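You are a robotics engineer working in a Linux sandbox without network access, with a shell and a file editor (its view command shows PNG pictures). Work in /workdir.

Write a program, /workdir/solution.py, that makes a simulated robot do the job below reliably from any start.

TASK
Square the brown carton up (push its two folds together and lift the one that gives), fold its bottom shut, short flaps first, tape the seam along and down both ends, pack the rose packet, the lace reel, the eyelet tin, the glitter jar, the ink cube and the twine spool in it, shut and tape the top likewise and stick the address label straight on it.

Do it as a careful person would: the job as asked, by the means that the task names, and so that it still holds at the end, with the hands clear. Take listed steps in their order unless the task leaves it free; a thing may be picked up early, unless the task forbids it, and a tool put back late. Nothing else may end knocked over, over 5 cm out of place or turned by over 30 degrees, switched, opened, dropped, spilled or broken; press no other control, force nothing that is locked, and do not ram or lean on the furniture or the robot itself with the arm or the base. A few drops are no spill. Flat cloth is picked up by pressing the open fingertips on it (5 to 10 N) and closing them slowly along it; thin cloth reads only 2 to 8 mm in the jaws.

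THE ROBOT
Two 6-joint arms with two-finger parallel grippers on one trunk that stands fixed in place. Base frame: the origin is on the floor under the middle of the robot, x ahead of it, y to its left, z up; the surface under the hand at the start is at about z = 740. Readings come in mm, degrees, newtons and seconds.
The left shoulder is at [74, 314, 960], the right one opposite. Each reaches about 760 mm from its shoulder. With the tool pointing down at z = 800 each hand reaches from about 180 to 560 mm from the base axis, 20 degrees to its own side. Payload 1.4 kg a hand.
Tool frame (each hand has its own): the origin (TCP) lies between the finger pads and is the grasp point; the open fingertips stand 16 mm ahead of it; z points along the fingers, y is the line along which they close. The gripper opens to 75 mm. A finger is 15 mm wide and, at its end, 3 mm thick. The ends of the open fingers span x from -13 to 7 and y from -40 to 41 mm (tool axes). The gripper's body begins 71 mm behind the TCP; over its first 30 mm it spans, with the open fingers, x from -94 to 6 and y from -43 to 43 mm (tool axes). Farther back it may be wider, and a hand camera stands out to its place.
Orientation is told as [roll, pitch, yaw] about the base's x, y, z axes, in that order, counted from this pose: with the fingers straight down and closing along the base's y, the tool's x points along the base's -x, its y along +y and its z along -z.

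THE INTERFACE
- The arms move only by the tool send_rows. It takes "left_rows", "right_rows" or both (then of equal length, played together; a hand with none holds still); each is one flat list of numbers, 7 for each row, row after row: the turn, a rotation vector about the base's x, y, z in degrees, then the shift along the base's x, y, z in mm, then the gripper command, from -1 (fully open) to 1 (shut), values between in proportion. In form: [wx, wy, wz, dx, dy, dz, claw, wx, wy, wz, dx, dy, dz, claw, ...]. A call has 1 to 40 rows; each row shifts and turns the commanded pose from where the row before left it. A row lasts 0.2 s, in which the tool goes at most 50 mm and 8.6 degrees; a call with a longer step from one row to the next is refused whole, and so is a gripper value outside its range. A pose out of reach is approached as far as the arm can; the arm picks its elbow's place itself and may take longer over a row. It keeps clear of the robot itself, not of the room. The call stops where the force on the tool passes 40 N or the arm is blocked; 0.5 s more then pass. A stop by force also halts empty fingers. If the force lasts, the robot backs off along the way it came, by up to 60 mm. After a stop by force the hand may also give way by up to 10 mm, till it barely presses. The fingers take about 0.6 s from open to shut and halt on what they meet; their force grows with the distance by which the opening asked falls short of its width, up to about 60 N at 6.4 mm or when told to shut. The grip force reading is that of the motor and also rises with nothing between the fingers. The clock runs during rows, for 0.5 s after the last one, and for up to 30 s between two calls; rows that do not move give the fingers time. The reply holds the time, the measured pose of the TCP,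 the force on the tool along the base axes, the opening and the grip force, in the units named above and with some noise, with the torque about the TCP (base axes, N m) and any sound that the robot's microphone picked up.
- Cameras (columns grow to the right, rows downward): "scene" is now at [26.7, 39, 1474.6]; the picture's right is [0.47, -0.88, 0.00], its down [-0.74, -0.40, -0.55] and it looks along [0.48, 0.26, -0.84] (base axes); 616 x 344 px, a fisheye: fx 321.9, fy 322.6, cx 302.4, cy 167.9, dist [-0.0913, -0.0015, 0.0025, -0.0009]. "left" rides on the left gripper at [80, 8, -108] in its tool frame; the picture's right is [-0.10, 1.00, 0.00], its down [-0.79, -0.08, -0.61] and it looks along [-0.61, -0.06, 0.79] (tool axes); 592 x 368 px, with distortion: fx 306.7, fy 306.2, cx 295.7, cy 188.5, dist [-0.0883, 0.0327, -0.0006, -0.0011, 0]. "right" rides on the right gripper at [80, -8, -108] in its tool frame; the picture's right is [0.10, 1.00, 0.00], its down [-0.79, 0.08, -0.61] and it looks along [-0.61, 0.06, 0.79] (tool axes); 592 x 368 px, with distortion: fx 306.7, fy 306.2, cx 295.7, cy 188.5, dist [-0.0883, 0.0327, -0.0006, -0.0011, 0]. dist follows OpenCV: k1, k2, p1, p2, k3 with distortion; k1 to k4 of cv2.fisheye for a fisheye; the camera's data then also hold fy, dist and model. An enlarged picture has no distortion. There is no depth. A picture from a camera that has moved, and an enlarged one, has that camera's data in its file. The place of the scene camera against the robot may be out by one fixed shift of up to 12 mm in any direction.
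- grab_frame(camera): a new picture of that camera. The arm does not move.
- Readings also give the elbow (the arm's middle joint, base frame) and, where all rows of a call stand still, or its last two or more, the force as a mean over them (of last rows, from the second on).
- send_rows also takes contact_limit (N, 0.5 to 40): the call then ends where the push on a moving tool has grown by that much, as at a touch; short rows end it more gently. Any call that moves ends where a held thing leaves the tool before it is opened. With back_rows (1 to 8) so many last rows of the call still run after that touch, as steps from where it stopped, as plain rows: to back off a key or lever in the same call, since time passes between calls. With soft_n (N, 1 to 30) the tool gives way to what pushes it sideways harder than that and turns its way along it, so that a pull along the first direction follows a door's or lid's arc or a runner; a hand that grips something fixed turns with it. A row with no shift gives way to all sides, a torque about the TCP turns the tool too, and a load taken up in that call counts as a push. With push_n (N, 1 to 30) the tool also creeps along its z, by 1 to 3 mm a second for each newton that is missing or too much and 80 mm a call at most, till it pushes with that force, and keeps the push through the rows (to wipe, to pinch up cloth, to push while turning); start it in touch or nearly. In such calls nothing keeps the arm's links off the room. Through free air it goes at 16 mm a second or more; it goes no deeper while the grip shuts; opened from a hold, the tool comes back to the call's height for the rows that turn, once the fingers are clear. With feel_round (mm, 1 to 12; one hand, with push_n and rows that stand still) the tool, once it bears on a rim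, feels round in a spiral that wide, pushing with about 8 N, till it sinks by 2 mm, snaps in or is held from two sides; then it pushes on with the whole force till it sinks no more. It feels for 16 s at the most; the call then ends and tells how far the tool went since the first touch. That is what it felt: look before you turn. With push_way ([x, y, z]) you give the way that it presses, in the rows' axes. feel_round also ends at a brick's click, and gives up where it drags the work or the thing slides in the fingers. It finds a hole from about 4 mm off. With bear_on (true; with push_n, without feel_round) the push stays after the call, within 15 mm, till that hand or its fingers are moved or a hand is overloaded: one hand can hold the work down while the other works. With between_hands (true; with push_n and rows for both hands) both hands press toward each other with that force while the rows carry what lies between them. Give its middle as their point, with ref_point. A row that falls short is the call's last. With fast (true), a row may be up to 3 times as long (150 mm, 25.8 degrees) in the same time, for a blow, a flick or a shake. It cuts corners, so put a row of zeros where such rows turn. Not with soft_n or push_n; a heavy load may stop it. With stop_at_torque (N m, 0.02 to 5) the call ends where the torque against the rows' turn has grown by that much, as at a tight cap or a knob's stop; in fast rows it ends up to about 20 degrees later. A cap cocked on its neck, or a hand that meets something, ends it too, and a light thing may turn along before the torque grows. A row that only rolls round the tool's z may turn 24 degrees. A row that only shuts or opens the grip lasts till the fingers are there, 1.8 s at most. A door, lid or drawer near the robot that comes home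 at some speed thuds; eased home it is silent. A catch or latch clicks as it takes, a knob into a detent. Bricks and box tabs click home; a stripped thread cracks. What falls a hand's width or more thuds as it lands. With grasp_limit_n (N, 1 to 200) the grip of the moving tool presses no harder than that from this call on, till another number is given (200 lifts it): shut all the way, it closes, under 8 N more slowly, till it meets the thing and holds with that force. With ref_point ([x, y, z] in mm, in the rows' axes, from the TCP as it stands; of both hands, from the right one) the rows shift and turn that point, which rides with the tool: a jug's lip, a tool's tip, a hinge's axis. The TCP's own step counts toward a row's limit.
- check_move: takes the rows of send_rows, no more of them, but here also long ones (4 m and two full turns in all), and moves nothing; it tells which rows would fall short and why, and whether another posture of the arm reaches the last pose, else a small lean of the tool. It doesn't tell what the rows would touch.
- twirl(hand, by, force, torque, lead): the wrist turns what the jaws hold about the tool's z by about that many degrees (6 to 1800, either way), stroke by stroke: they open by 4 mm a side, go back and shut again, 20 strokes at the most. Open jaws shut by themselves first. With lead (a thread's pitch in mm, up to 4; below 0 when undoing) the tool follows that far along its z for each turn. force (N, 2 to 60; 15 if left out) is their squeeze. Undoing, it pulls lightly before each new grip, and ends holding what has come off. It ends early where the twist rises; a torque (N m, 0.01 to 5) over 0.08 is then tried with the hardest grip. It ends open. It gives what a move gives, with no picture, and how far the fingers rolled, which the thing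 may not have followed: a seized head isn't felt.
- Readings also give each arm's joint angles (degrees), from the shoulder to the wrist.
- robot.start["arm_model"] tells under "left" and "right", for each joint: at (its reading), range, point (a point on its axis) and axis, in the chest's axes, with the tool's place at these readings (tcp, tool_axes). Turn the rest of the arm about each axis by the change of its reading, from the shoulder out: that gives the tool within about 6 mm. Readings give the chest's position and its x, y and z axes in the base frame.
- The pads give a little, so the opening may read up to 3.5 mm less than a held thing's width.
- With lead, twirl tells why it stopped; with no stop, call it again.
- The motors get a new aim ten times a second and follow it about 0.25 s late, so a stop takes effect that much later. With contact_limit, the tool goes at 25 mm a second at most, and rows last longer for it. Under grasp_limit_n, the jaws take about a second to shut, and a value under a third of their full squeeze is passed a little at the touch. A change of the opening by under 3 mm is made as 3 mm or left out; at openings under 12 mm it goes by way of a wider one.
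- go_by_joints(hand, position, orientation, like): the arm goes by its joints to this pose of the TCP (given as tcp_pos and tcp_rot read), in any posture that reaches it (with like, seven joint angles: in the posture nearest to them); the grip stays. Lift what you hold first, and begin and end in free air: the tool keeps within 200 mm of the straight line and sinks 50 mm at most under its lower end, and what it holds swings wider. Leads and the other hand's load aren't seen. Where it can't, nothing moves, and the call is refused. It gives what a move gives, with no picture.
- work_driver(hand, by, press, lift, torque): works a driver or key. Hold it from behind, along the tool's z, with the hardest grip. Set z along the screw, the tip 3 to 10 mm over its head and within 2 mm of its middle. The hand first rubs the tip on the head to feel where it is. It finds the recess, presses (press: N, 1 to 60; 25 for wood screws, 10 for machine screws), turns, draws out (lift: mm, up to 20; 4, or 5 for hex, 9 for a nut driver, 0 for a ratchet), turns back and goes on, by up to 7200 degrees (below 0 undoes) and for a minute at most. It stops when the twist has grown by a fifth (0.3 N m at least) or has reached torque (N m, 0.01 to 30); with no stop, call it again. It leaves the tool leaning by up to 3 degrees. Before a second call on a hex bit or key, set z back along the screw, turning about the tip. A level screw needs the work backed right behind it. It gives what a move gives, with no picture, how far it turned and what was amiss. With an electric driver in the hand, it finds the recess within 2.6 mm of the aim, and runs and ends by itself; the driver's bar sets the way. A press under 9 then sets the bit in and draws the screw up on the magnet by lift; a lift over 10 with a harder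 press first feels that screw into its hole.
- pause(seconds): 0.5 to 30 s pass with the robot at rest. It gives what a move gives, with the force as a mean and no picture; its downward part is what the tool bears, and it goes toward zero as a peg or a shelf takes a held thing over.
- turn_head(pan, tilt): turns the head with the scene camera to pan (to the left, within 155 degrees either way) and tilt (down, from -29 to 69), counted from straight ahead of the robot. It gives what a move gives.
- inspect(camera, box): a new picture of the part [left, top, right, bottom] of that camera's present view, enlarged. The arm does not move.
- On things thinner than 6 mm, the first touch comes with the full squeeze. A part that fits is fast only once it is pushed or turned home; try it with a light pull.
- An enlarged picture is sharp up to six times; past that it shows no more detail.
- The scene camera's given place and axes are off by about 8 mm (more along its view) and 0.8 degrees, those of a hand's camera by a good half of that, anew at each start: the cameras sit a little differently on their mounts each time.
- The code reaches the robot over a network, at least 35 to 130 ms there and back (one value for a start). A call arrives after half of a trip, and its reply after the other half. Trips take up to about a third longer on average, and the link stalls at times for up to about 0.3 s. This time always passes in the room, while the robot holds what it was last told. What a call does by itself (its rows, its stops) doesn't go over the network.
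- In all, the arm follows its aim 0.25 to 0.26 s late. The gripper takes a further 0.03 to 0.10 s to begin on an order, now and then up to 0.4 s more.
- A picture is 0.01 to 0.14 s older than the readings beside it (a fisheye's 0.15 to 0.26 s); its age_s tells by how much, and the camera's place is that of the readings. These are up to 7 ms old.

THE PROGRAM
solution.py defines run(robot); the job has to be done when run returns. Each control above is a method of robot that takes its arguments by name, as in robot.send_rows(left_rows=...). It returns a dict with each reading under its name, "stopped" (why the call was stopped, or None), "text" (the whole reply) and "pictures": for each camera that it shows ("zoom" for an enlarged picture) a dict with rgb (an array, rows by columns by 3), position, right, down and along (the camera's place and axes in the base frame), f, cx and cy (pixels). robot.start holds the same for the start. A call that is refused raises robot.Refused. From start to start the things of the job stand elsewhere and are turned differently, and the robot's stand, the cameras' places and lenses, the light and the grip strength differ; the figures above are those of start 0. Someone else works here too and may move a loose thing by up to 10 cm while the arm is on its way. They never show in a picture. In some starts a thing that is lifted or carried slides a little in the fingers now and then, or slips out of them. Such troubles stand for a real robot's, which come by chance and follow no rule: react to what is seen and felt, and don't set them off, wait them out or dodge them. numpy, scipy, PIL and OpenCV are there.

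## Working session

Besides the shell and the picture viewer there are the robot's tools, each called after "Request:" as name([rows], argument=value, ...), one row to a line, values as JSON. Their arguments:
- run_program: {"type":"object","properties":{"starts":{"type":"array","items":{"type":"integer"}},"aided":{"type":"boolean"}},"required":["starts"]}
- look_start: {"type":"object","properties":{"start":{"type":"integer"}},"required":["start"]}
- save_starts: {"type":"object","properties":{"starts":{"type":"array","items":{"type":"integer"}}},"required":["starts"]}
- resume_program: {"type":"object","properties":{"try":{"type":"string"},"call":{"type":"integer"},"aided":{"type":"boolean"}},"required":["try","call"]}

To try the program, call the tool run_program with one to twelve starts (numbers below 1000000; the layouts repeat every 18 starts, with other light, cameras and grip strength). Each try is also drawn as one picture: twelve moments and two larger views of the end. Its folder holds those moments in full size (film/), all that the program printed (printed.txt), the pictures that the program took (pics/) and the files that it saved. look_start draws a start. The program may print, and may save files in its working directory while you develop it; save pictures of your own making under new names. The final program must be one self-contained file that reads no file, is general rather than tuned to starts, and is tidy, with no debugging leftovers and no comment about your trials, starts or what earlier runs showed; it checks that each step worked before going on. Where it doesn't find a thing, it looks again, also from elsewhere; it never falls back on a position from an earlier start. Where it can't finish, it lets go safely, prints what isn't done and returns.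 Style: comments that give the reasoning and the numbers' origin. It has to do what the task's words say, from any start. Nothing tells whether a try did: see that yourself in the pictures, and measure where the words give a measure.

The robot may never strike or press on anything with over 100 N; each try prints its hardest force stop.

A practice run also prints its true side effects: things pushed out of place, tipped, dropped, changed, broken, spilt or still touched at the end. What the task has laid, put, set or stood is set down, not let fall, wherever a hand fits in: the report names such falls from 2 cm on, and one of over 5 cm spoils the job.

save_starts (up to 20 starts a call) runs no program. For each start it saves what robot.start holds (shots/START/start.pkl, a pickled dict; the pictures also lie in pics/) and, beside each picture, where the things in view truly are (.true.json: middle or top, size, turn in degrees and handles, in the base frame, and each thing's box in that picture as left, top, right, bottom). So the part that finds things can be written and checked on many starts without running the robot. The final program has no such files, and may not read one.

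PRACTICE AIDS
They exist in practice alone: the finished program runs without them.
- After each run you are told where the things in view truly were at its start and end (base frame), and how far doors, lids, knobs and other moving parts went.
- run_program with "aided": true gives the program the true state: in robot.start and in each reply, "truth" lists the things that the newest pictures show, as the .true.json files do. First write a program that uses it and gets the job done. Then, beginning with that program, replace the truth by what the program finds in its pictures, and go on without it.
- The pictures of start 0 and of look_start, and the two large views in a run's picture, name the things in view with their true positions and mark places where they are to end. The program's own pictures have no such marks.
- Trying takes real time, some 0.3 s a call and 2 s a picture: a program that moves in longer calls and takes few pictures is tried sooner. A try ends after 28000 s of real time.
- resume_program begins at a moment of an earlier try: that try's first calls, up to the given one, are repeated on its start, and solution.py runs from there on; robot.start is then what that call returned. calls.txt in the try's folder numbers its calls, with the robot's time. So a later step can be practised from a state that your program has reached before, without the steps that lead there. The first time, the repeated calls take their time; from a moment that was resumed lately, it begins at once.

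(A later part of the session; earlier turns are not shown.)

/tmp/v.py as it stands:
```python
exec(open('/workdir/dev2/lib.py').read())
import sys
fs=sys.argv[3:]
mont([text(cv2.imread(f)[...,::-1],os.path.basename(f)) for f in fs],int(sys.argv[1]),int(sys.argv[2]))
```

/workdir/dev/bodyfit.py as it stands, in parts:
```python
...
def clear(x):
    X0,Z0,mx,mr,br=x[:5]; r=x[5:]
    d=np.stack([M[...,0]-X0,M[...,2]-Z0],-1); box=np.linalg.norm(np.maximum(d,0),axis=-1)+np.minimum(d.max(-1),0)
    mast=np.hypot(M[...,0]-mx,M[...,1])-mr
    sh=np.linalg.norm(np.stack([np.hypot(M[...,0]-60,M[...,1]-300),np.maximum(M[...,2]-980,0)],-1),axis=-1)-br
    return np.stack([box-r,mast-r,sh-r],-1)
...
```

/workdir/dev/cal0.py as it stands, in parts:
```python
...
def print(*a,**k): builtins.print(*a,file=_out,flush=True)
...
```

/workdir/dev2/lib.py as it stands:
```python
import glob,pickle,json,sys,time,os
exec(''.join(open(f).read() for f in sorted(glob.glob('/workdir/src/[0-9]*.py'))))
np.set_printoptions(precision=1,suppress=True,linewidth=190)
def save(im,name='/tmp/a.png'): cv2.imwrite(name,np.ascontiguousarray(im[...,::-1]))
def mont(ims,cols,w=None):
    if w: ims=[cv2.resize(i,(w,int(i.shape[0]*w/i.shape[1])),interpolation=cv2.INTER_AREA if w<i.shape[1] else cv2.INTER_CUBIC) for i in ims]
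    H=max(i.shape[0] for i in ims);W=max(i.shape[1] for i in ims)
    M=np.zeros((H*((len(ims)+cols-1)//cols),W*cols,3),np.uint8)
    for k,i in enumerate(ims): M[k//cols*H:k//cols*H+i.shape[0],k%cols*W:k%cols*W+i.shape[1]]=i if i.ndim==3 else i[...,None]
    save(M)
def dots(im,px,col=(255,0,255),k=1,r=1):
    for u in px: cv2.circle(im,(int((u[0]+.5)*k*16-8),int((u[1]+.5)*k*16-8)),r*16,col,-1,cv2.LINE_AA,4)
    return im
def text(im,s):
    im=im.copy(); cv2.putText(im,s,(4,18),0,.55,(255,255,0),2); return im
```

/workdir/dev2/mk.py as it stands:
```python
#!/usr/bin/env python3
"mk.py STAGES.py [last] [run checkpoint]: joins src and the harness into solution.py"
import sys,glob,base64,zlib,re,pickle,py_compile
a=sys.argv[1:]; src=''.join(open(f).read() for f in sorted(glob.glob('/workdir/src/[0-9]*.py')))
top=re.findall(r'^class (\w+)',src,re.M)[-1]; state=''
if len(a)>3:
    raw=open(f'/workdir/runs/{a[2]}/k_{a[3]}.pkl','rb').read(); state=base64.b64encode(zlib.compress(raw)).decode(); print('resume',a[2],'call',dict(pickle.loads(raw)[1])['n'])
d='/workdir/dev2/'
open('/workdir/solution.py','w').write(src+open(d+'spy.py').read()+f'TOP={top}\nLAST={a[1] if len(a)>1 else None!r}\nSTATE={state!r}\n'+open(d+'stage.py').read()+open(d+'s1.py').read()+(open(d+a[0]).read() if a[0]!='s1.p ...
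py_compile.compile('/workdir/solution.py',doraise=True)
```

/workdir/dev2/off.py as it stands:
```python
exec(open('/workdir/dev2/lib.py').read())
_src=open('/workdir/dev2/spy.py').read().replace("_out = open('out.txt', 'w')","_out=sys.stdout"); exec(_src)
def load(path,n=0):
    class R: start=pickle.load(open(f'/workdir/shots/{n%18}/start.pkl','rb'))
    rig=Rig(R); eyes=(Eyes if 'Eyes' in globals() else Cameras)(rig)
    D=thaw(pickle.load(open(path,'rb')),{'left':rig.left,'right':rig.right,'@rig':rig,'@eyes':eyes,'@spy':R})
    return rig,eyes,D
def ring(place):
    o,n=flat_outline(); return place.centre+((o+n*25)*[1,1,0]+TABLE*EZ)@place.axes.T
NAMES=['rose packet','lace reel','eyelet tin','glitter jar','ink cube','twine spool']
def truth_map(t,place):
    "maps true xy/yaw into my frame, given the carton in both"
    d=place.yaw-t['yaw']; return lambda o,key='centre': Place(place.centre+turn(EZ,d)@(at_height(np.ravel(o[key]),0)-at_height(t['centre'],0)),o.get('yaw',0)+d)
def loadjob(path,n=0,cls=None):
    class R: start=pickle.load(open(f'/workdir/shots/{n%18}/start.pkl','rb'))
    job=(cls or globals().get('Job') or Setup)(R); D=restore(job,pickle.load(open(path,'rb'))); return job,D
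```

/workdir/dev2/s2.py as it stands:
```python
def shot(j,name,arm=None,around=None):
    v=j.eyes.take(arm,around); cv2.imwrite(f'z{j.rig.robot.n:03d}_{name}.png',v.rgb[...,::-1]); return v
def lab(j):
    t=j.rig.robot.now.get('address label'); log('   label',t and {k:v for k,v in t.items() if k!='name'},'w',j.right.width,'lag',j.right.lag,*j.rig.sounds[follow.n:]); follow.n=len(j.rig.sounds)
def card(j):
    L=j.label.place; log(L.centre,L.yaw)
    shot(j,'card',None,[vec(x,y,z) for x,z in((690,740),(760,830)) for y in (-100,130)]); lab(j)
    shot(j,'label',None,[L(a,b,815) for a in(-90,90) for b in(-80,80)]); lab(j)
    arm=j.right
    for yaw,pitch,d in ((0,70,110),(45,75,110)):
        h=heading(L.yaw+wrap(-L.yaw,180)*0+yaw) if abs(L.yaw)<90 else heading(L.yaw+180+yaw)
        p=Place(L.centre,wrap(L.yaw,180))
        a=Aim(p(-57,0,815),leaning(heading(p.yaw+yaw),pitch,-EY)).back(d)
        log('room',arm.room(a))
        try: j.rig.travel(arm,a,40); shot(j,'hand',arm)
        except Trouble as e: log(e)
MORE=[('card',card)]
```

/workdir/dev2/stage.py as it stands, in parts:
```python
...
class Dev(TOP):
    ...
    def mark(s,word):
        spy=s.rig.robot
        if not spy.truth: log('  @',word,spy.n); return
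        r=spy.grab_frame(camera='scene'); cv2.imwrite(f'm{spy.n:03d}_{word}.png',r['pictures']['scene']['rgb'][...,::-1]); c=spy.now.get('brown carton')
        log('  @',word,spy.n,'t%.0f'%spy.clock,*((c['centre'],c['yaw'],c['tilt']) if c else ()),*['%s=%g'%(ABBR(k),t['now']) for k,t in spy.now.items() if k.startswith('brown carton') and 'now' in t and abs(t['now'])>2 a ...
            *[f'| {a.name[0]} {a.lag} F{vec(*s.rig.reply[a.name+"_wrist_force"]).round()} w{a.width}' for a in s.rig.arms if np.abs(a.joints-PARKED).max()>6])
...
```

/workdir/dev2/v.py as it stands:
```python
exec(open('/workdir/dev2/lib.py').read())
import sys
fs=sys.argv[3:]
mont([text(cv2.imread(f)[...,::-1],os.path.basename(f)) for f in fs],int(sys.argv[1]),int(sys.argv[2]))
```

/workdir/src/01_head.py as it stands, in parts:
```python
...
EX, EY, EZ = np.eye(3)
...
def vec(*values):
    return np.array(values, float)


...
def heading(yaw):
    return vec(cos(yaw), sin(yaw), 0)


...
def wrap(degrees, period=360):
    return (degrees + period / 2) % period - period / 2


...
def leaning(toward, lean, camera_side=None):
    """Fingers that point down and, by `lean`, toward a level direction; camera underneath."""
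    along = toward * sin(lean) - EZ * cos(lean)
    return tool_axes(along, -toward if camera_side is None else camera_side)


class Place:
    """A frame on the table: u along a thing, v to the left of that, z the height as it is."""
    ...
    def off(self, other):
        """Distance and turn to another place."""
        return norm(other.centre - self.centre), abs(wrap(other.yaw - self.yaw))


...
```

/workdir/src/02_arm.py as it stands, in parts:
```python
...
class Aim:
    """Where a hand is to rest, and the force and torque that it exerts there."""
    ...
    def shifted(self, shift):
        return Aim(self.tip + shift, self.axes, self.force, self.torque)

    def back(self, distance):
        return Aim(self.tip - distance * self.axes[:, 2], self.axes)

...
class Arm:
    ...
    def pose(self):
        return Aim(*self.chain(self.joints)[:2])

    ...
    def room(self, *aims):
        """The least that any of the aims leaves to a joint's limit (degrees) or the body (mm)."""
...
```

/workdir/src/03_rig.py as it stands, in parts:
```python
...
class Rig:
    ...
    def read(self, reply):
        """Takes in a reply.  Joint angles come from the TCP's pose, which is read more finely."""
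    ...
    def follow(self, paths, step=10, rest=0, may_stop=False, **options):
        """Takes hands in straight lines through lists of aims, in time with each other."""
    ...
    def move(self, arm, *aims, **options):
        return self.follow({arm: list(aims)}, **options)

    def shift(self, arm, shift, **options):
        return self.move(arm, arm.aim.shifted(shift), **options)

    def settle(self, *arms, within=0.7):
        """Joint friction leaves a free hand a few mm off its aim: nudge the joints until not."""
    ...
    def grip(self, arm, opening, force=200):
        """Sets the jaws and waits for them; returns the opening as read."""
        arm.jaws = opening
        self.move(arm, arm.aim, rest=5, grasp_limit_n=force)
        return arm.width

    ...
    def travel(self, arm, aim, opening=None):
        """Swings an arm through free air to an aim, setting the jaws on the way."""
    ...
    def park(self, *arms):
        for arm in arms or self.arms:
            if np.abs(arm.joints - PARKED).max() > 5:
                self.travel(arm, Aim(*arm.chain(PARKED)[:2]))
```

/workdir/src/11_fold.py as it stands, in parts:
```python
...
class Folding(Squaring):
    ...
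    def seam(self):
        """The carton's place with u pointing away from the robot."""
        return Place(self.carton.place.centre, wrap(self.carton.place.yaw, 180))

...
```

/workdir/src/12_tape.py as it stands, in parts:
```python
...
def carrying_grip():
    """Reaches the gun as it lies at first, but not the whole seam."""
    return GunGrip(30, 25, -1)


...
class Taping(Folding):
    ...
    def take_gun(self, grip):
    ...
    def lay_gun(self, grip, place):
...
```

View /tmp/a.png

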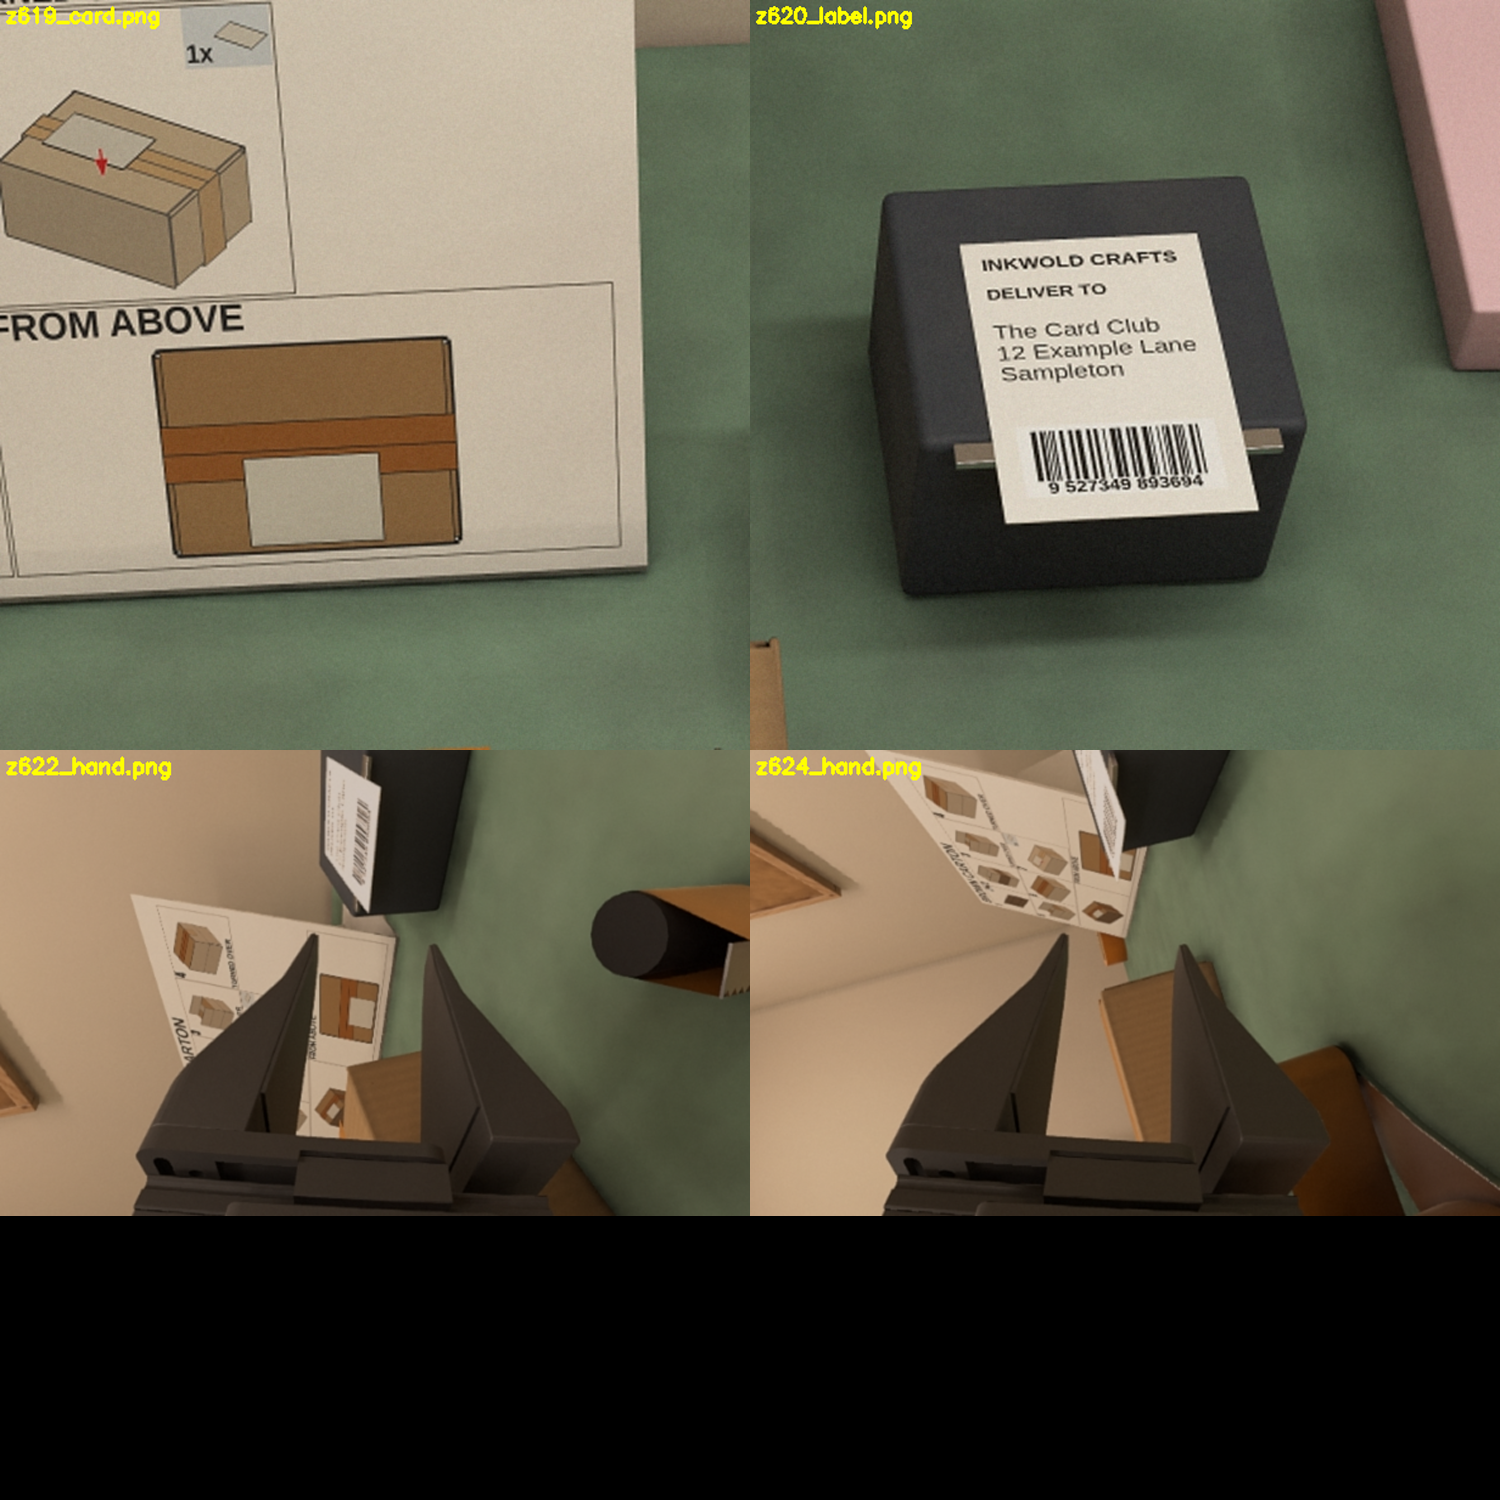

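```bash
cd /workdir; cat > /tmp/t.py <<'E'
exec(open('/workdir/dev2/off.py').read())
job,D=loadjob('runs/069_start0/k_show2.pkl',0,Packing)
R=job.right; L=job.left
labs=[]
for n in range(18):
    f=glob.glob(f'/workdir/shots/{n}/pics/*scene*.true.json') or glob.glob(f'/workdir/shots/{n}/*scene*.true.json')
    T={}
    for g in glob.glob(f'/workdir/shots/{n}/**/*.true.json',recursive=True):
        d=json.load(open(g)); d=d if isinstance(d,list) else d.get('things',d)
        T.update({t['name']:t for t in d})
    t=T.get('address label')
    if not t: print(n,'none'); continue
    p=Place(vec(*t['centre']),wrap(t['yaw']+90,180)); out=[]
    for yaw,lean in ((0,90),(0,80),(0,70),(0,60),(30,90),(45,90),(60,90),(-45,90)):
        a=Aim(p(-57+15,0,815),leaning(heading(p.yaw+yaw),lean,-EY)); out.append(round(R.room(a,a.back(45))))
    print(n,t['centre'],t['yaw'],out)
E
python3 /tmp/t.py
```

```text
0 [640.0, -180.0, 815.0] -90.0 [-12, 6, 28, 40, -19, -13, -3, 5]
1 [711.0, -242.0, 815.0] -111.0 [10, 30, 38, 41, -4, -4, -1, -92]
2 none
3 [724.0, -234.0, 815.0] -86.0 [-1, 14, 32, 34, -1, 7, 9, 16]
4 [626.0, -309.0, 815.0] -55.0 [-13, 14, 15, 14, -56, -63, -100, -19]
5 [630.0, -285.0, 815.0] -85.0 [-24, -6, 16, 31, -17, -6, -6, 4]
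6 [590.0, -330.0, 815.0] -90.0 [-34, -15, 8, 29, -26, -13, -15, -2]
7 [575.0, -297.0, 815.0] -73.0 [-38, -17, 9, 25, -17, -17, -55, -18]
8 [657.0, -388.0, 815.0] -104.0 [-13, 3, 24, 28, -14, -7, 4, 13]
9 [603.0, -312.0, 815.0] -77.0 [-31, -11, 13, 25, -14, 0, -60, -10]
10 [695.0, -306.0, 815.0] -117.0 [7, 27, 36, 38, -8, -8, -4, -85]
11 [748.0, -164.0, 815.0] -88.0 [8, 24, 35, 38, 4, 10, 20, -12]
12 [739.0, -254.0, 815.0] -90.0 [1, 18, 32, 33, 1, 9, 12, 6]
13 [653.0, -276.0, 815.0] -93.0 [-15, 1, 23, 34, -17, -9, 2, 12]
14 [740.0, -380.0, 815.0] -90.0 [0, 16, 26, 25, 8, 17, -1, 21]
15 [690.0, -280.0, 815.0] -90.0 [-9, 7, 28, 32, -7, 0, 8, 18]
16 [690.0, -230.0, 815.0] -90.0 [-6, 10, 31, 36, -8, -1, 8, 13]
17 [570.0, -327.0, 815.0] -98.0 [-36, -16, 8, 27, -37, -26, -11, 3]
```

```bash
cd /workdir; python3 - <<'E'
s=open('/workdir/dev2/s2.py').read()
s=s[:s.index('def card')]+'''
def home(j):
    j.take_gun(carrying_grip()); j.lay_gun(carrying_grip(),j.gun_home); j.rig.park(); j.rig.sounds.clear(); follow.n=0
def peek(j,name):
    t=j.right.pose.tip; shot(j,name,None,[t+vec(a,b,c) for a in(-40,130) for b in(-70,70) for c in (-50,30)]); lab(j); shot(j,name+'_h',j.right)
def lift(j):
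    rig,arm=j.rig,j.right; p=Place(j.label.place.centre,wrap(j.label.place.yaw,180))
    a=Aim(p(-57+15,0,815),leaning(p.u,70,-p.v))
    rig.travel(arm,a.shifted(-50*p.u+8*EZ),30); rig.settle(arm); peek(j,'before')
    rig.move(arm,a.shifted(-25*p.u),a,step=5); rig.settle(arm); peek(j,'in')
    rig.grip(arm,0,20); peek(j,'shut')
    rig.shift(arm,15*EZ,step=3); peek(j,'up15')
    rig.shift(arm,35*EZ-10*p.u,step=4); peek(j,'up50')
    rig.shift(arm,60*EZ-60*p.u,step=6); peek(j,'up110')
MORE=[('home',home),('lift',lift)]
'''
open('/workdir/dev2/s2.py','w').write(s)
E
cd dev2; ./mk.py s2.py lift 069_start0 show2
```

```text
resume 069_start0 call 617
```

Request:
resume_program(try="069_start0", call=617, aided=true)

```text
start 0: the program ran to its end; ended at 1286 s after 43 calls; force stops 0; side effects: order label is still touched; picture: runs/071_start0/film.png
truly, at the start (base frame, mm): brown carton middle [405.0, 35.0, 742.0], turned -90.0 degrees; rose packet middle [387.0, 220.0, 757.0], turned 75.0 degrees; brown carton inside top [360.0, 35.0, 828.0], turned -90.0 degrees; lace reel middle [267.0, 219.0, 753.0], turned 16.0 degrees; eyelet tin middle [332.0, 386.0, 753.0], turned 11.0 degrees; glitter jar middle [620.0, 325.0, 759.0], turned 45.0 degrees; ink cube middle [603.0, 218.0, 752.0], turned 109.0 degrees; twine spool middle [607.0, 117.0, 759.0], turned -140.0 degrees; address label middle [640.0, -180.0, 815.0], turned -90.0 degrees; brown carton back bottom flap middle [311.0, -135.0, 752.0], turned to 0.0 degrees (shut 90.0, open 0.0); brown carton front bottom flap middle [311.0, 35.0, 742.0], turned to 0.0 degrees (shut 90.0, open 0.0); brown carton left bottom flap middle [315.0, 70.0, 749.0], turned to 0.0 degrees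 (shut 90.0, open 0.0); brown carton back wall middle [405.0, -135.0, 752.0], turned to 178.0 degrees (shut 90.0, open 0.0); brown carton left wall middle [405.0, 70.0, 749.0], turned to 2.0 degrees (shut 90.0, open 0.0); brown carton back top flap middle [499.0, -135.0, 752.0], turned to 0.0 degrees (shut 90.0, open 0.0); second stapler arm middle [417.0, 485.0, 781.0], turned to -0.0 degrees (shut 0.0, open 9.0)
truly, at the end (base frame, mm): brown carton middle [402.0, -64.0, 792.0], turned 179.0 degrees; address label middle [564.0, -181.0, 900.0], turned -90.0 degrees; brown carton front top flap middle [402.0, -21.0, 843.0], turned to 90.4 degrees (shut 90.0, open 0.0); label feeder middle [666.0, -180.0, 777.0], turned -90.0 degrees; brown carton left wall middle [522.0, 21.0, 792.0], turned to 87.7 degrees (shut 90.0, open 0.0); brown carton front bottom flap middle [402.0, -21.0, 742.0], turned to 90.0 degrees (shut 90.0, open 0.0); red tape gun middle [420.0, -416.0, 769.0], turned 9.0 degrees; brown carton back top flap middle [398.0, 67.0, 843.0], turned to 90.4 degrees (shut 90.0, open 0.0); brown carton right top flap middle [321.0, 26.0, 835.0], turned to 95.5 degrees (shut 90.0, open 0.0); brown carton right wall middle [278.0, 25.0, 792.0], turned to 87.7 degrees (shut 90.0, open 0.0); second stapler arm middle [417.0, 485.0, 781.0], turned to -0.0 degrees (shut 0.0, open 9.0); stapler middle [415.0, 485.0, 756.0], turned -5.0 degrees; tissue paper pack middle [790.0, -460.0, 755.0], turned -93.0 degrees; carton leaflet middle [774.0, 150.0, 873.0], turned -90.0 degrees
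truly, parts that move: brown carton back bottom flap turns from 90 (shut) to 0 (open) degrees: 0 at the start, 0 to 0 on the way, 0 at the end; brown carton front bottom flap turns from 90 (shut) to 0 (open) degrees: 0 at the start, 0 to 90 on the way, 90 at the end; brown carton left bottom flap turns from 90 (shut) to 0 (open) degrees: 0 at the start, 0 to 0 on the way, 0 at the end; brown carton back wall turns from 90 (shut) to 0 (open) degrees: 178 at the start, 92.3 to 178 on the way, 92.3 at the end; brown carton left wall turns from 90 (shut) to 0 (open) degrees: 2 at the start, 2 to 87.7 on the way, 87.7 at the end; brown carton back top flap turns from 90 (shut) to 0 (open) degrees: 0 at the start, 0 to 90.4 on the way, 90.4 at the end; second stapler arm turns from 0 (shut) to 9 (open) degrees: -0 at the start, -0 to -0 on the way, -0 at the end; brown carton front top flap turns from 90 (shut) to 0 (open) degrees: 90.4 at the start, 90.4 to 90.4 on the way, 90.4 at the end
```

```bash
cd /workdir; cut -c1-250 runs/071_start0/out.txt; python3 dev2/v.py 4 380 runs/071_start0/z*.png
```

```text
  look over 619 lag [-0.7 -1.2  0.3] w 55.8 [325.0, -318.0, 769.0] [[301.0, -410.0, 769.0]] 65.0 0
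  look held 626 lag [ 1.4  0.3 -0.5] w 21.8 [326.0, -317.0, 829.0] [[302.0, -409.0, 828.0]] 65.0 0
== home call 634 t1255
   label {'centre': [640.0, -180.0, 815.0], 'size': [76.0, 114.0, 0.0], 'yaw': -90.0, 'tilt': 0, 'foot_top_z': [814.0, 816.0]} w 29.8 lag [ 0.6 -0.3 -0.1]
   label {'centre': [640.0, -180.0, 815.0], 'size': [76.0, 114.0, 0.0], 'yaw': -90.0, 'tilt': 0, 'foot_top_z': [814.0, 816.0]} w 29.8 lag [-0.2  0.4 -0.2]
   label {'centre': [641.0, -180.0, 821.0], 'size': [76.0, 114.0, 0.0], 'yaw': -90.0, 'tilt': 0, 'foot_top_z': [815.0, 828.0]} w 0.5 lag [ 1.5 -1.2  7.6]
   label {'centre': [639.0, -181.0, 824.0], 'size': [76.0, 114.0, 0.0], 'yaw': -90.0, 'tilt': 6, 'foot_top_z': [815.0, 833.0]} w 0.5 lag [-0.6 -0.3 -1.4]
   label {'centre': [625.0, -180.0, 841.0], 'size': [76.0, 114.0, 0.0], 'yaw': -90.0, 'tilt': 30, 'foot_top_z': [815.0, 868.0]} w 0.5 lag [ 0.7  1.1 -1.6]
   label {'centre': [564.0, -181.0, 900.0], 'size': [76.0, 114.0, 0.0], 'yaw': -90.0, 'tilt': 35, 'foot_top_z': [871.0, 929.0]} w 0.5 lag [ 0.8 -0.2 -0.3]
== lift call 660 t1286
real 69
```

View /tmp/a.png

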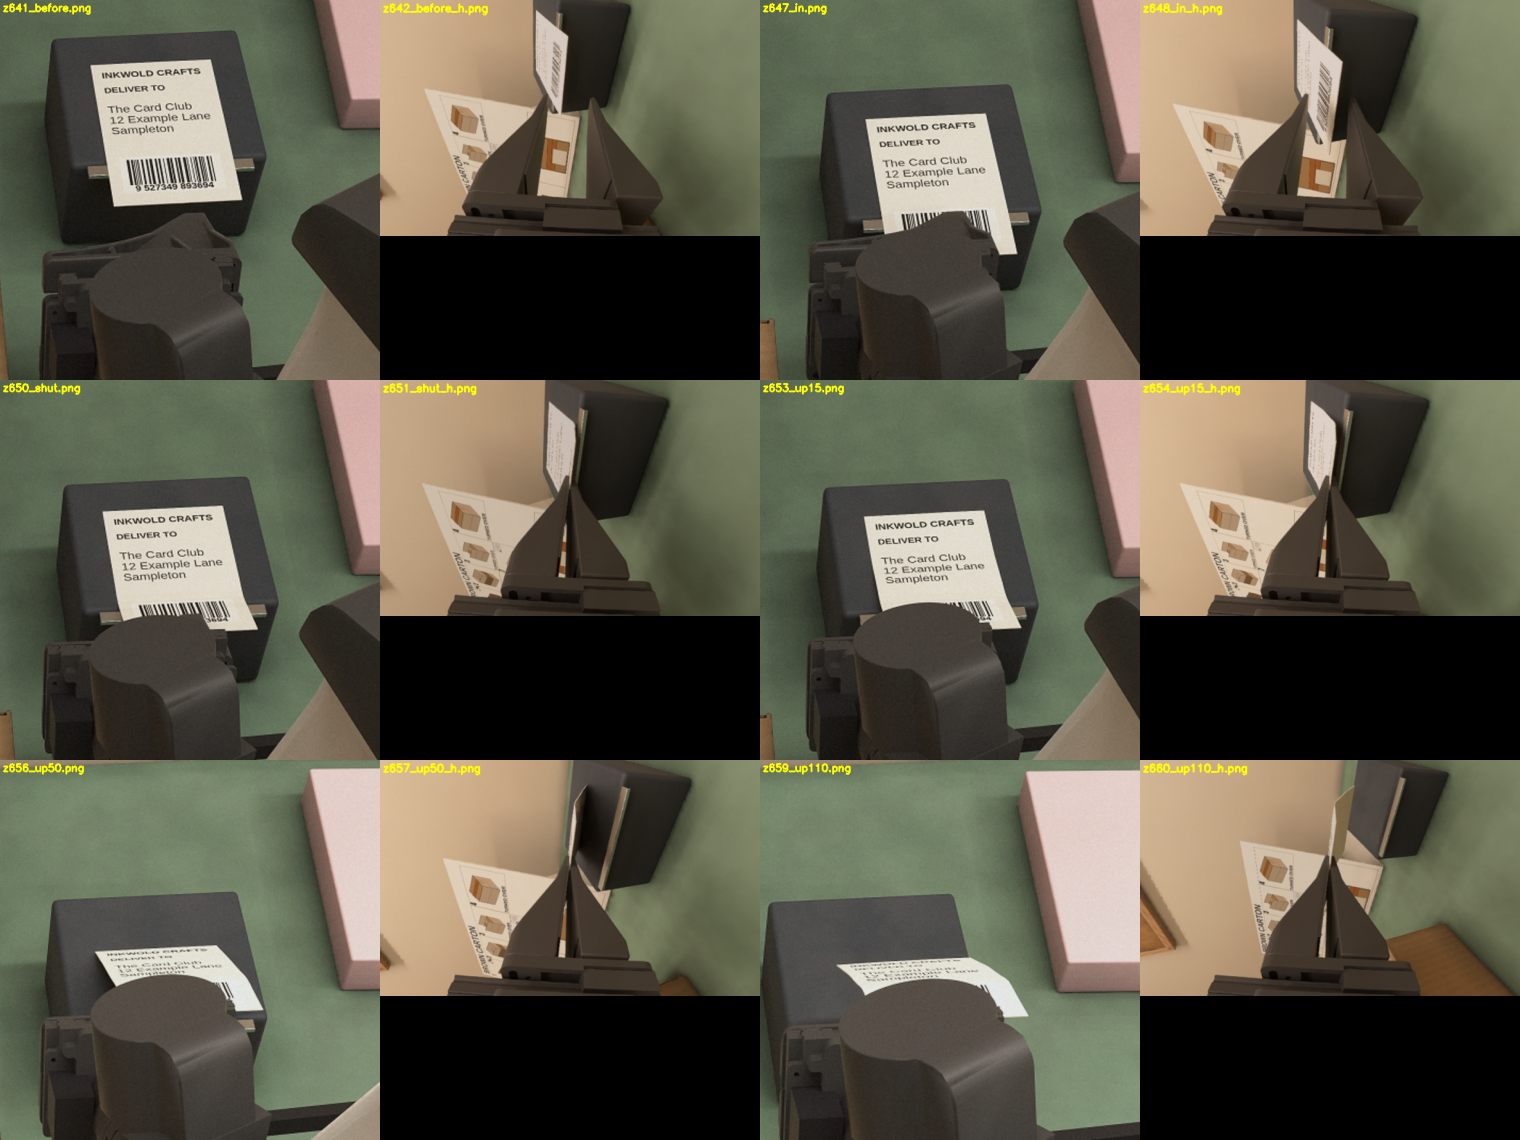

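```bash
cd /workdir; cat > /tmp/t.py <<'E'
exec(open('/workdir/dev2/off.py').read())
job,D=loadjob('runs/071_start0/k_lift.pkl',0,Packing)
R=job.right; L=job.left
p=job.seam(); print(p.centre,p.yaw,job.carton.top)
for v in (-43,43):
  for lean in (50,55,60,65,70):
    print(v,lean,[round(R.room(Aim(p(u,v,job.carton.top+z),leaning(p.u,lean,-p.v)))) for u,z in ((-20,90),(-20,65),(-45,5),(-80,15))])
E
python3 /tmp/t.py
python3 - <<'E'
s=open('/workdir/dev2/s2.py').read()
s=s[:s.index('MORE=')]+'''
def lay(j):
    rig,arm=j.rig,j.right; p=j.seam(); top=j.carton.top
    A=lambda u,z,lean=62:Aim(p(u,-43,top+z),leaning(p.u,lean,-p.v))
    def pk(n):
        j.mark(n); lab(j); shot(j,n+'_h',j.right)
    rig.move(arm,A(-15,110),step=12); rig.settle(arm); pk('over')
    for u,z in ((-15,75),(-18,62),(-28,45),(-36,25),(-42,7)):
        rig.move(arm,A(u,z),step=3); pk(f'z{z}')
    arm.jaws=12; rig.move(arm,A(-42,13),rest=5); pk('open')
    rig.move(arm,A(-55,12),step=3); pk('b1')
    rig.move(arm,A(-75,14),step=3); pk('b2')
    rig.move(arm,A(-110,60),step=8); pk('b3')
    rig.park(); shot(j,'end',None,[p(a,b,top) for a in(-130,130) for b in(-100,100)]); lab(j)
MORE=[('home',home),('lift',lift),('lay',lay)]
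'''
open('/workdir/dev2/s2.py','w').write(s)
E
cd dev2; ./mk.py s2.py lay 071_start0 lift
```

```text
[398.3  19.5   0. ] -1.7920613168900275 844.5
-43 50 [46, 46, 44, 26]
-43 55 [41, 41, 39, 21]
-43 60 [37, 37, 35, 16]
-43 65 [33, 32, 30, 14]
-43 70 [28, 28, 22, 14]
43 50 [43, 44, 43, 29]
43 55 [39, 39, 38, 23]
43 60 [34, 34, 33, 19]
43 65 [30, 30, 28, 16]
43 70 [26, 26, 24, 16]
resume 071_start0 call 660
```

Request:
resume_program(try="071_start0", call=660, aided=true)

```text
start 0: the program ran to its end; ended at 1321 s after 36 calls; force stops 0; side effects: none; picture: runs/072_start0/film.png
truly, at the start (base frame, mm): brown carton middle [405.0, 35.0, 742.0], turned -90.0 degrees; rose packet middle [387.0, 220.0, 757.0], turned 75.0 degrees; brown carton inside top [360.0, 35.0, 828.0], turned -90.0 degrees; lace reel middle [267.0, 219.0, 753.0], turned 16.0 degrees; eyelet tin middle [332.0, 386.0, 753.0], turned 11.0 degrees; glitter jar middle [620.0, 325.0, 759.0], turned 45.0 degrees; ink cube middle [603.0, 218.0, 752.0], turned 109.0 degrees; twine spool middle [607.0, 117.0, 759.0], turned -140.0 degrees; address label middle [640.0, -180.0, 815.0], turned -90.0 degrees; brown carton back bottom flap middle [311.0, -135.0, 752.0], turned to 0.0 degrees (shut 90.0, open 0.0); brown carton front bottom flap middle [311.0, 35.0, 742.0], turned to 0.0 degrees (shut 90.0, open 0.0); brown carton left bottom flap middle [315.0, 70.0, 749.0], turned to 0.0 degrees (shut 90.0, open 0.0); brown carton back wall middle [405.0, -135.0, 752.0], turned to 178.0 degrees (shut 90.0, open 0.0); brown carton left wall middle [405.0, 70.0, 749.0], turned to 2.0 degrees (shut 90.0, open 0.0); brown carton back top flap middle [499.0, -135.0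, 752.0], turned to 0.0 degrees (shut 90.0, open 0.0); second stapler arm middle [417.0, 485.0, 781.0], turned to -0.0 degrees (shut 0.0, open 9.0)
truly, at the end (base frame, mm): brown carton middle [397.0, -64.0, 792.0], turned 178.0 degrees; address label middle [396.0, -18.0, 845.0], turned -92.0 degrees; second stapler arm middle [417.0, 485.0, 781.0], turned to -0.0 degrees (shut 0.0, open 9.0); parcel tape roll middle [435.0, -590.0, 764.0], turned -90.0 degrees; stapler middle [415.0, 485.0, 756.0], turned -5.0 degrees; red tape gun middle [420.0, -416.0, 769.0], turned 9.0 degrees
truly, parts that move: brown carton back bottom flap turns from 90 (shut) to 0 (open) degrees: 0 at the start, 0 to 0 on the way, 0 at the end; brown carton front bottom flap turns from 90 (shut) to 0 (open) degrees: 0 at the start, 0 to 90 on the way, 90 at the end; brown carton left bottom flap turns from 90 (shut) to 0 (open) degrees: 0 at the start, 0 to 0 on the way, 0 at the end; brown carton back wall turns from 90 (shut) to 0 (open) degrees: 178 at the start, 92.3 to 178 on the way, 92.3 at the end; brown carton left wall turns from 90 (shut) to 0 (open) degrees: 2 at the start, 2 to 87.7 on the way, 87.7 at the end; brown carton back top flap turns from 90 (shut) to 0 (open) degrees: 0 at the start, 0 to 90.4 on the way, 90.4 at the end; second stapler arm turns from 0 (shut) to 9 (open) degrees: -0 at the start, -0 to -0 on the way, -0 at the end; brown carton front top flap turns from 90 (shut) to 0 (open) degrees: 90.4 at the start, 90.3 to 90.4 on the way, 90.3 at the end
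```

```bash
cd /workdir; grep -v '^  @' runs/072_start0/out.txt | cut -c1-250 | sed "s/'size': \[76.0, 114.0, 0.0\], //"; grep '^  @' runs/072_start0/out.txt | cut -c1-60;  python3 dev2/v.py 4 380 runs/072_start0/z*.png
```

```text
   label {'centre': [414.0, -17.0, 927.0], 'yaw': -91.0, 'tilt': 42, 'foot_top_z': [891.0, 962.0]} w 0.5 lag [ 0.3  0.1 -0. ]
   label {'centre': [414.0, -18.0, 891.0], 'yaw': -91.0, 'tilt': 42, 'foot_top_z': [855.0, 927.0]} w 0.5 lag [-0.7  0.4 -0.7]
   label {'centre': [414.0, -19.0, 879.0], 'yaw': -91.0, 'tilt': 40, 'foot_top_z': [845.0, 914.0]} w 0.5 lag [ 1.1 -0.1 -0.7]
   label {'centre': [409.0, -18.0, 871.0], 'yaw': -91.0, 'tilt': 28, 'foot_top_z': [845.0, 897.0]} w 0.5 lag [ 0.2 -0.1 -0.2]
   label {'centre': [403.0, -18.0, 861.0], 'yaw': -91.0, 'tilt': 16, 'foot_top_z': [845.0, 877.0]} w 0.5 lag [-0.3  0.3 -0.5]
   label {'centre': [399.0, -18.0, 853.0], 'yaw': -91.0, 'tilt': 0, 'foot_top_z': [844.0, 863.0]} w 0.5 lag [ 0.8 -0.   3.3]
   label {'centre': [397.0, -18.0, 852.0], 'yaw': -92.0, 'tilt': 0, 'foot_top_z': [844.0, 859.0]} w 12.5 lag [0.2 0.3 0.1]
   label {'centre': [396.0, -18.0, 847.0], 'yaw': -92.0, 'tilt': 0, 'foot_top_z': [844.0, 850.0]} w 12.5 lag [ 0.3  1.3 -2.1]
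   label {'centre': [396.0, -18.0, 845.0], 'yaw': -92.0, 'tilt': 0, 'foot_top_z': [844.0, 846.0]} w 12.5 lag [-0.4  1.1 -2.1]
   label {'centre': [396.0, -18.0, 845.0], 'yaw': -92.0, 'tilt': 0, 'foot_top_z': [844.0, 846.0]} w 12.5 lag [-0.3  1.4  0.4]
   label {'centre': [396.0, -18.0, 845.0], 'yaw': -92.0, 'tilt': 0, 'foot_top_z': [844.0, 846.0]} w 12.5 lag [-1.5 -2.5 -1.3]
== lay call 696 t1320
real 70
  @ over 665 t1293 [402.0, -64.0, 792.0] 179.0 90 ftf=90.4 b
  @ z75 668 t1296 [402.0, -64.0, 792.0] 179.0 90 ftf=90.4 rt
  @ z62 671 t1298 [402.0, -64.0, 792.0] 179.0 90 ftf=90.4 rt
  @ z45 674 t1300 [402.0, -64.0, 792.0] 179.0 90 ftf=90.4 rt
  @ z25 677 t1303 [402.0, -64.0, 792.0] 179.0 90 ftf=90.4 rt
  @ z7 680 t1305 [399.0, -64.0, 792.0] 179.0 90 ftf=90.3 rtf
  @ open 683 t1307 [397.0, -64.0, 792.0] 178.0 90 ftf=90.3 r
  @ b1 686 t1309 [397.0, -64.0, 792.0] 178.0 90 rtf=95.5 ftf
  @ b2 689 t1312 [397.0, -64.0, 792.0] 178.0 90 rtf=95.5 ftf
  @ b3 692 t1314 [397.0, -64.0, 792.0] 178.0 90 rtf=95.5 rw=
```

View /tmp/a.png

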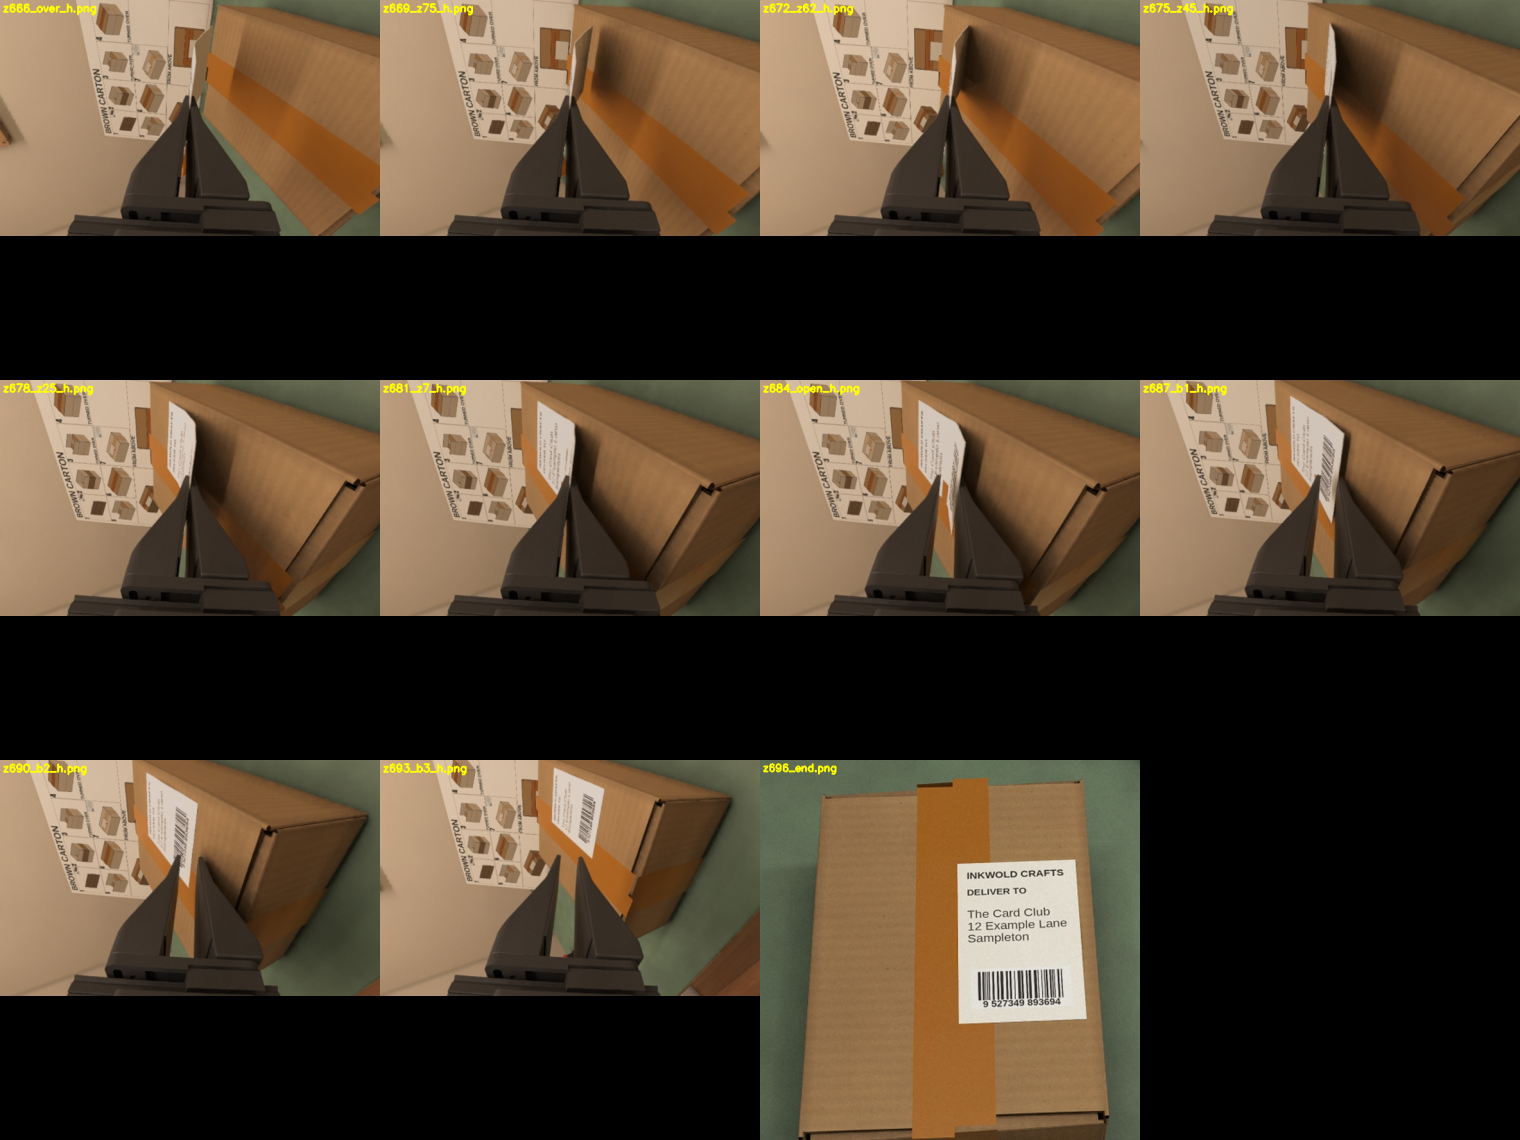

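```bash
cd /workdir; grep -il "moved" runs/*/out.txt runs/*/printed.txt 2>/dev/null | head; for r in 054 055; do for d in runs/${r}_*; do echo $d; cut -c1-150 $d/out.txt | head -40; done; done | head -120
```

```text
runs/002_start0/printed.txt
runs/036_start0/printed.txt
runs/054_start11
calibrated 69 133.6 32
surveyed 77 133.6
calls 77 133.6 157.29940056800842
runs/054_start8
   ! 33 left hand out of reach, approached as far as the arm can: row 25 (row 25: the arm would meet the other arm; short by 15.0 mm and 7.0 degrees)
calibrated 68 121.1 31
surveyed 77 127.9
calls 77 127.9 149.9867353439331
runs/055_start0
== cal call 70 t135
== survey call 78 t135
  pick twine spool left 30 True 45.2 score 0.75 85
  put [497. 200.]
  pick rose packet left 0 True 50.8 score 0.68 96
  put [353. 280.]
  drag [403.5  30.9] -90.7 [390.  30.] -90.0 (((110.0, 0, 748.75), np.float64(134.7989425177771), 20), 75.0, 8)
  drag [403.1  31.1] -90.7 [390.  30.] -90.0 (((110.0, 0, 748.75), np.float64(134.82356881515244), 20), 75.0, 8)
  drag [402.1  31.3] -90.6 [390.  30.] -90.0 (((110.0, 0, 748.75), np.float64(134.86122740927934), 20), 75.0, 8)
  drag [400.9  31.6] -90.6 [390.  30.] -90.0 (((110.0, 0, 748.75), np.float64(134.91957552583946), 20), 75.0, 8)
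Traceback (most recent call last):
  File "solution.py", line 1830, in play
    f(job); checkpoint(job,name)
    ~^^^^^
  File "solution.py", line 1835, in <lambda>
    play(robot,[('cal',lambda j:j.calibrate()),('survey',lambda j:j.survey()),('room',lambda j:j.make_room()),('open',lambda j:j.open_tube()),('bend',
                                                                                               ~~~~~~~~~~~^^
  File "solution.py", line 1488, in make_room
    self.slide_flat_carton()
    ~~~~~~~~~~~~~~~~~~~~~~^^
  File "solution.py", line 1522, in slide_flat_carton
    raise Trouble("the flat carton could not be slid into place")
<run_path>.Trouble: the flat carton could not be slid into place

  @ fail 139 t283 [402.0, 35.0, 742.0] -90.0 0 | r [ 0.6 -1.3 -3.6] F[ 1. -0. -2.] w75.0
== fail call 139 t283
real 317
runs/055_start4
== cal call 69 t132
== survey call 78 t138
  drag [ 610.5 -110. ] 85.7 [ 620. -158.] 19.2 (((0, 0, 774.0), np.float64(-35.898632091089986), 40), 30, 5)
  pick rose packet right 35 True 51.0 score 0.62 95
  put [337. 248.]
  pick lace reel right 40 False 71.7 score 0.85 104
  pick lace reel left 0 False 75.1 score 0.85 108
  pick lace reel left 0 False 75.1 score 0.85 112
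  pick lace reel left 0 False 75.1 score 0.85 116
  pick lace reel left 0 False 75.1 score 0.85 120
  pick ink cube left 0 True 49.6 score 0.56 126
  put [457. 232.]
  pick lace reel left 0 False 73.8 score 0.85 135
  pick lace reel left 0 False 73.8 score 0.85 139
  pick lace reel left 0 False 73.8 score 0.85 143
  pick lace reel left 0 False 73.8 score 0.85 147
  pick lace reel left 0 False 73.8 score 0.85 151
Traceback (most recent call last):
  File "solution.py", line 1830, in play
    f(job); checkpoint(job,name)
    ~^^^^^
  File "solution.py", line 1835, in <lambda>
    play(robot,[('cal',lambda j:j.calibrate()),('survey',lambda j:j.survey()),('room',lambda j:j.make_room()),('open',lambda j:j.open_tube()),('bend',
                                                                                               ~~~~~~~~~~~^^
  File "solution.py", line 1487, in make_room
    raise Trouble(f"the {left_over[0].name} cannot be got out of the carton's way")
<run_path>.Trouble: the lace reel cannot be got out of the carton's way

  @ fail 152 t324 [413.0, -99.0, 742.0] -98.0 0
== fail call 152 t324
real 367
```

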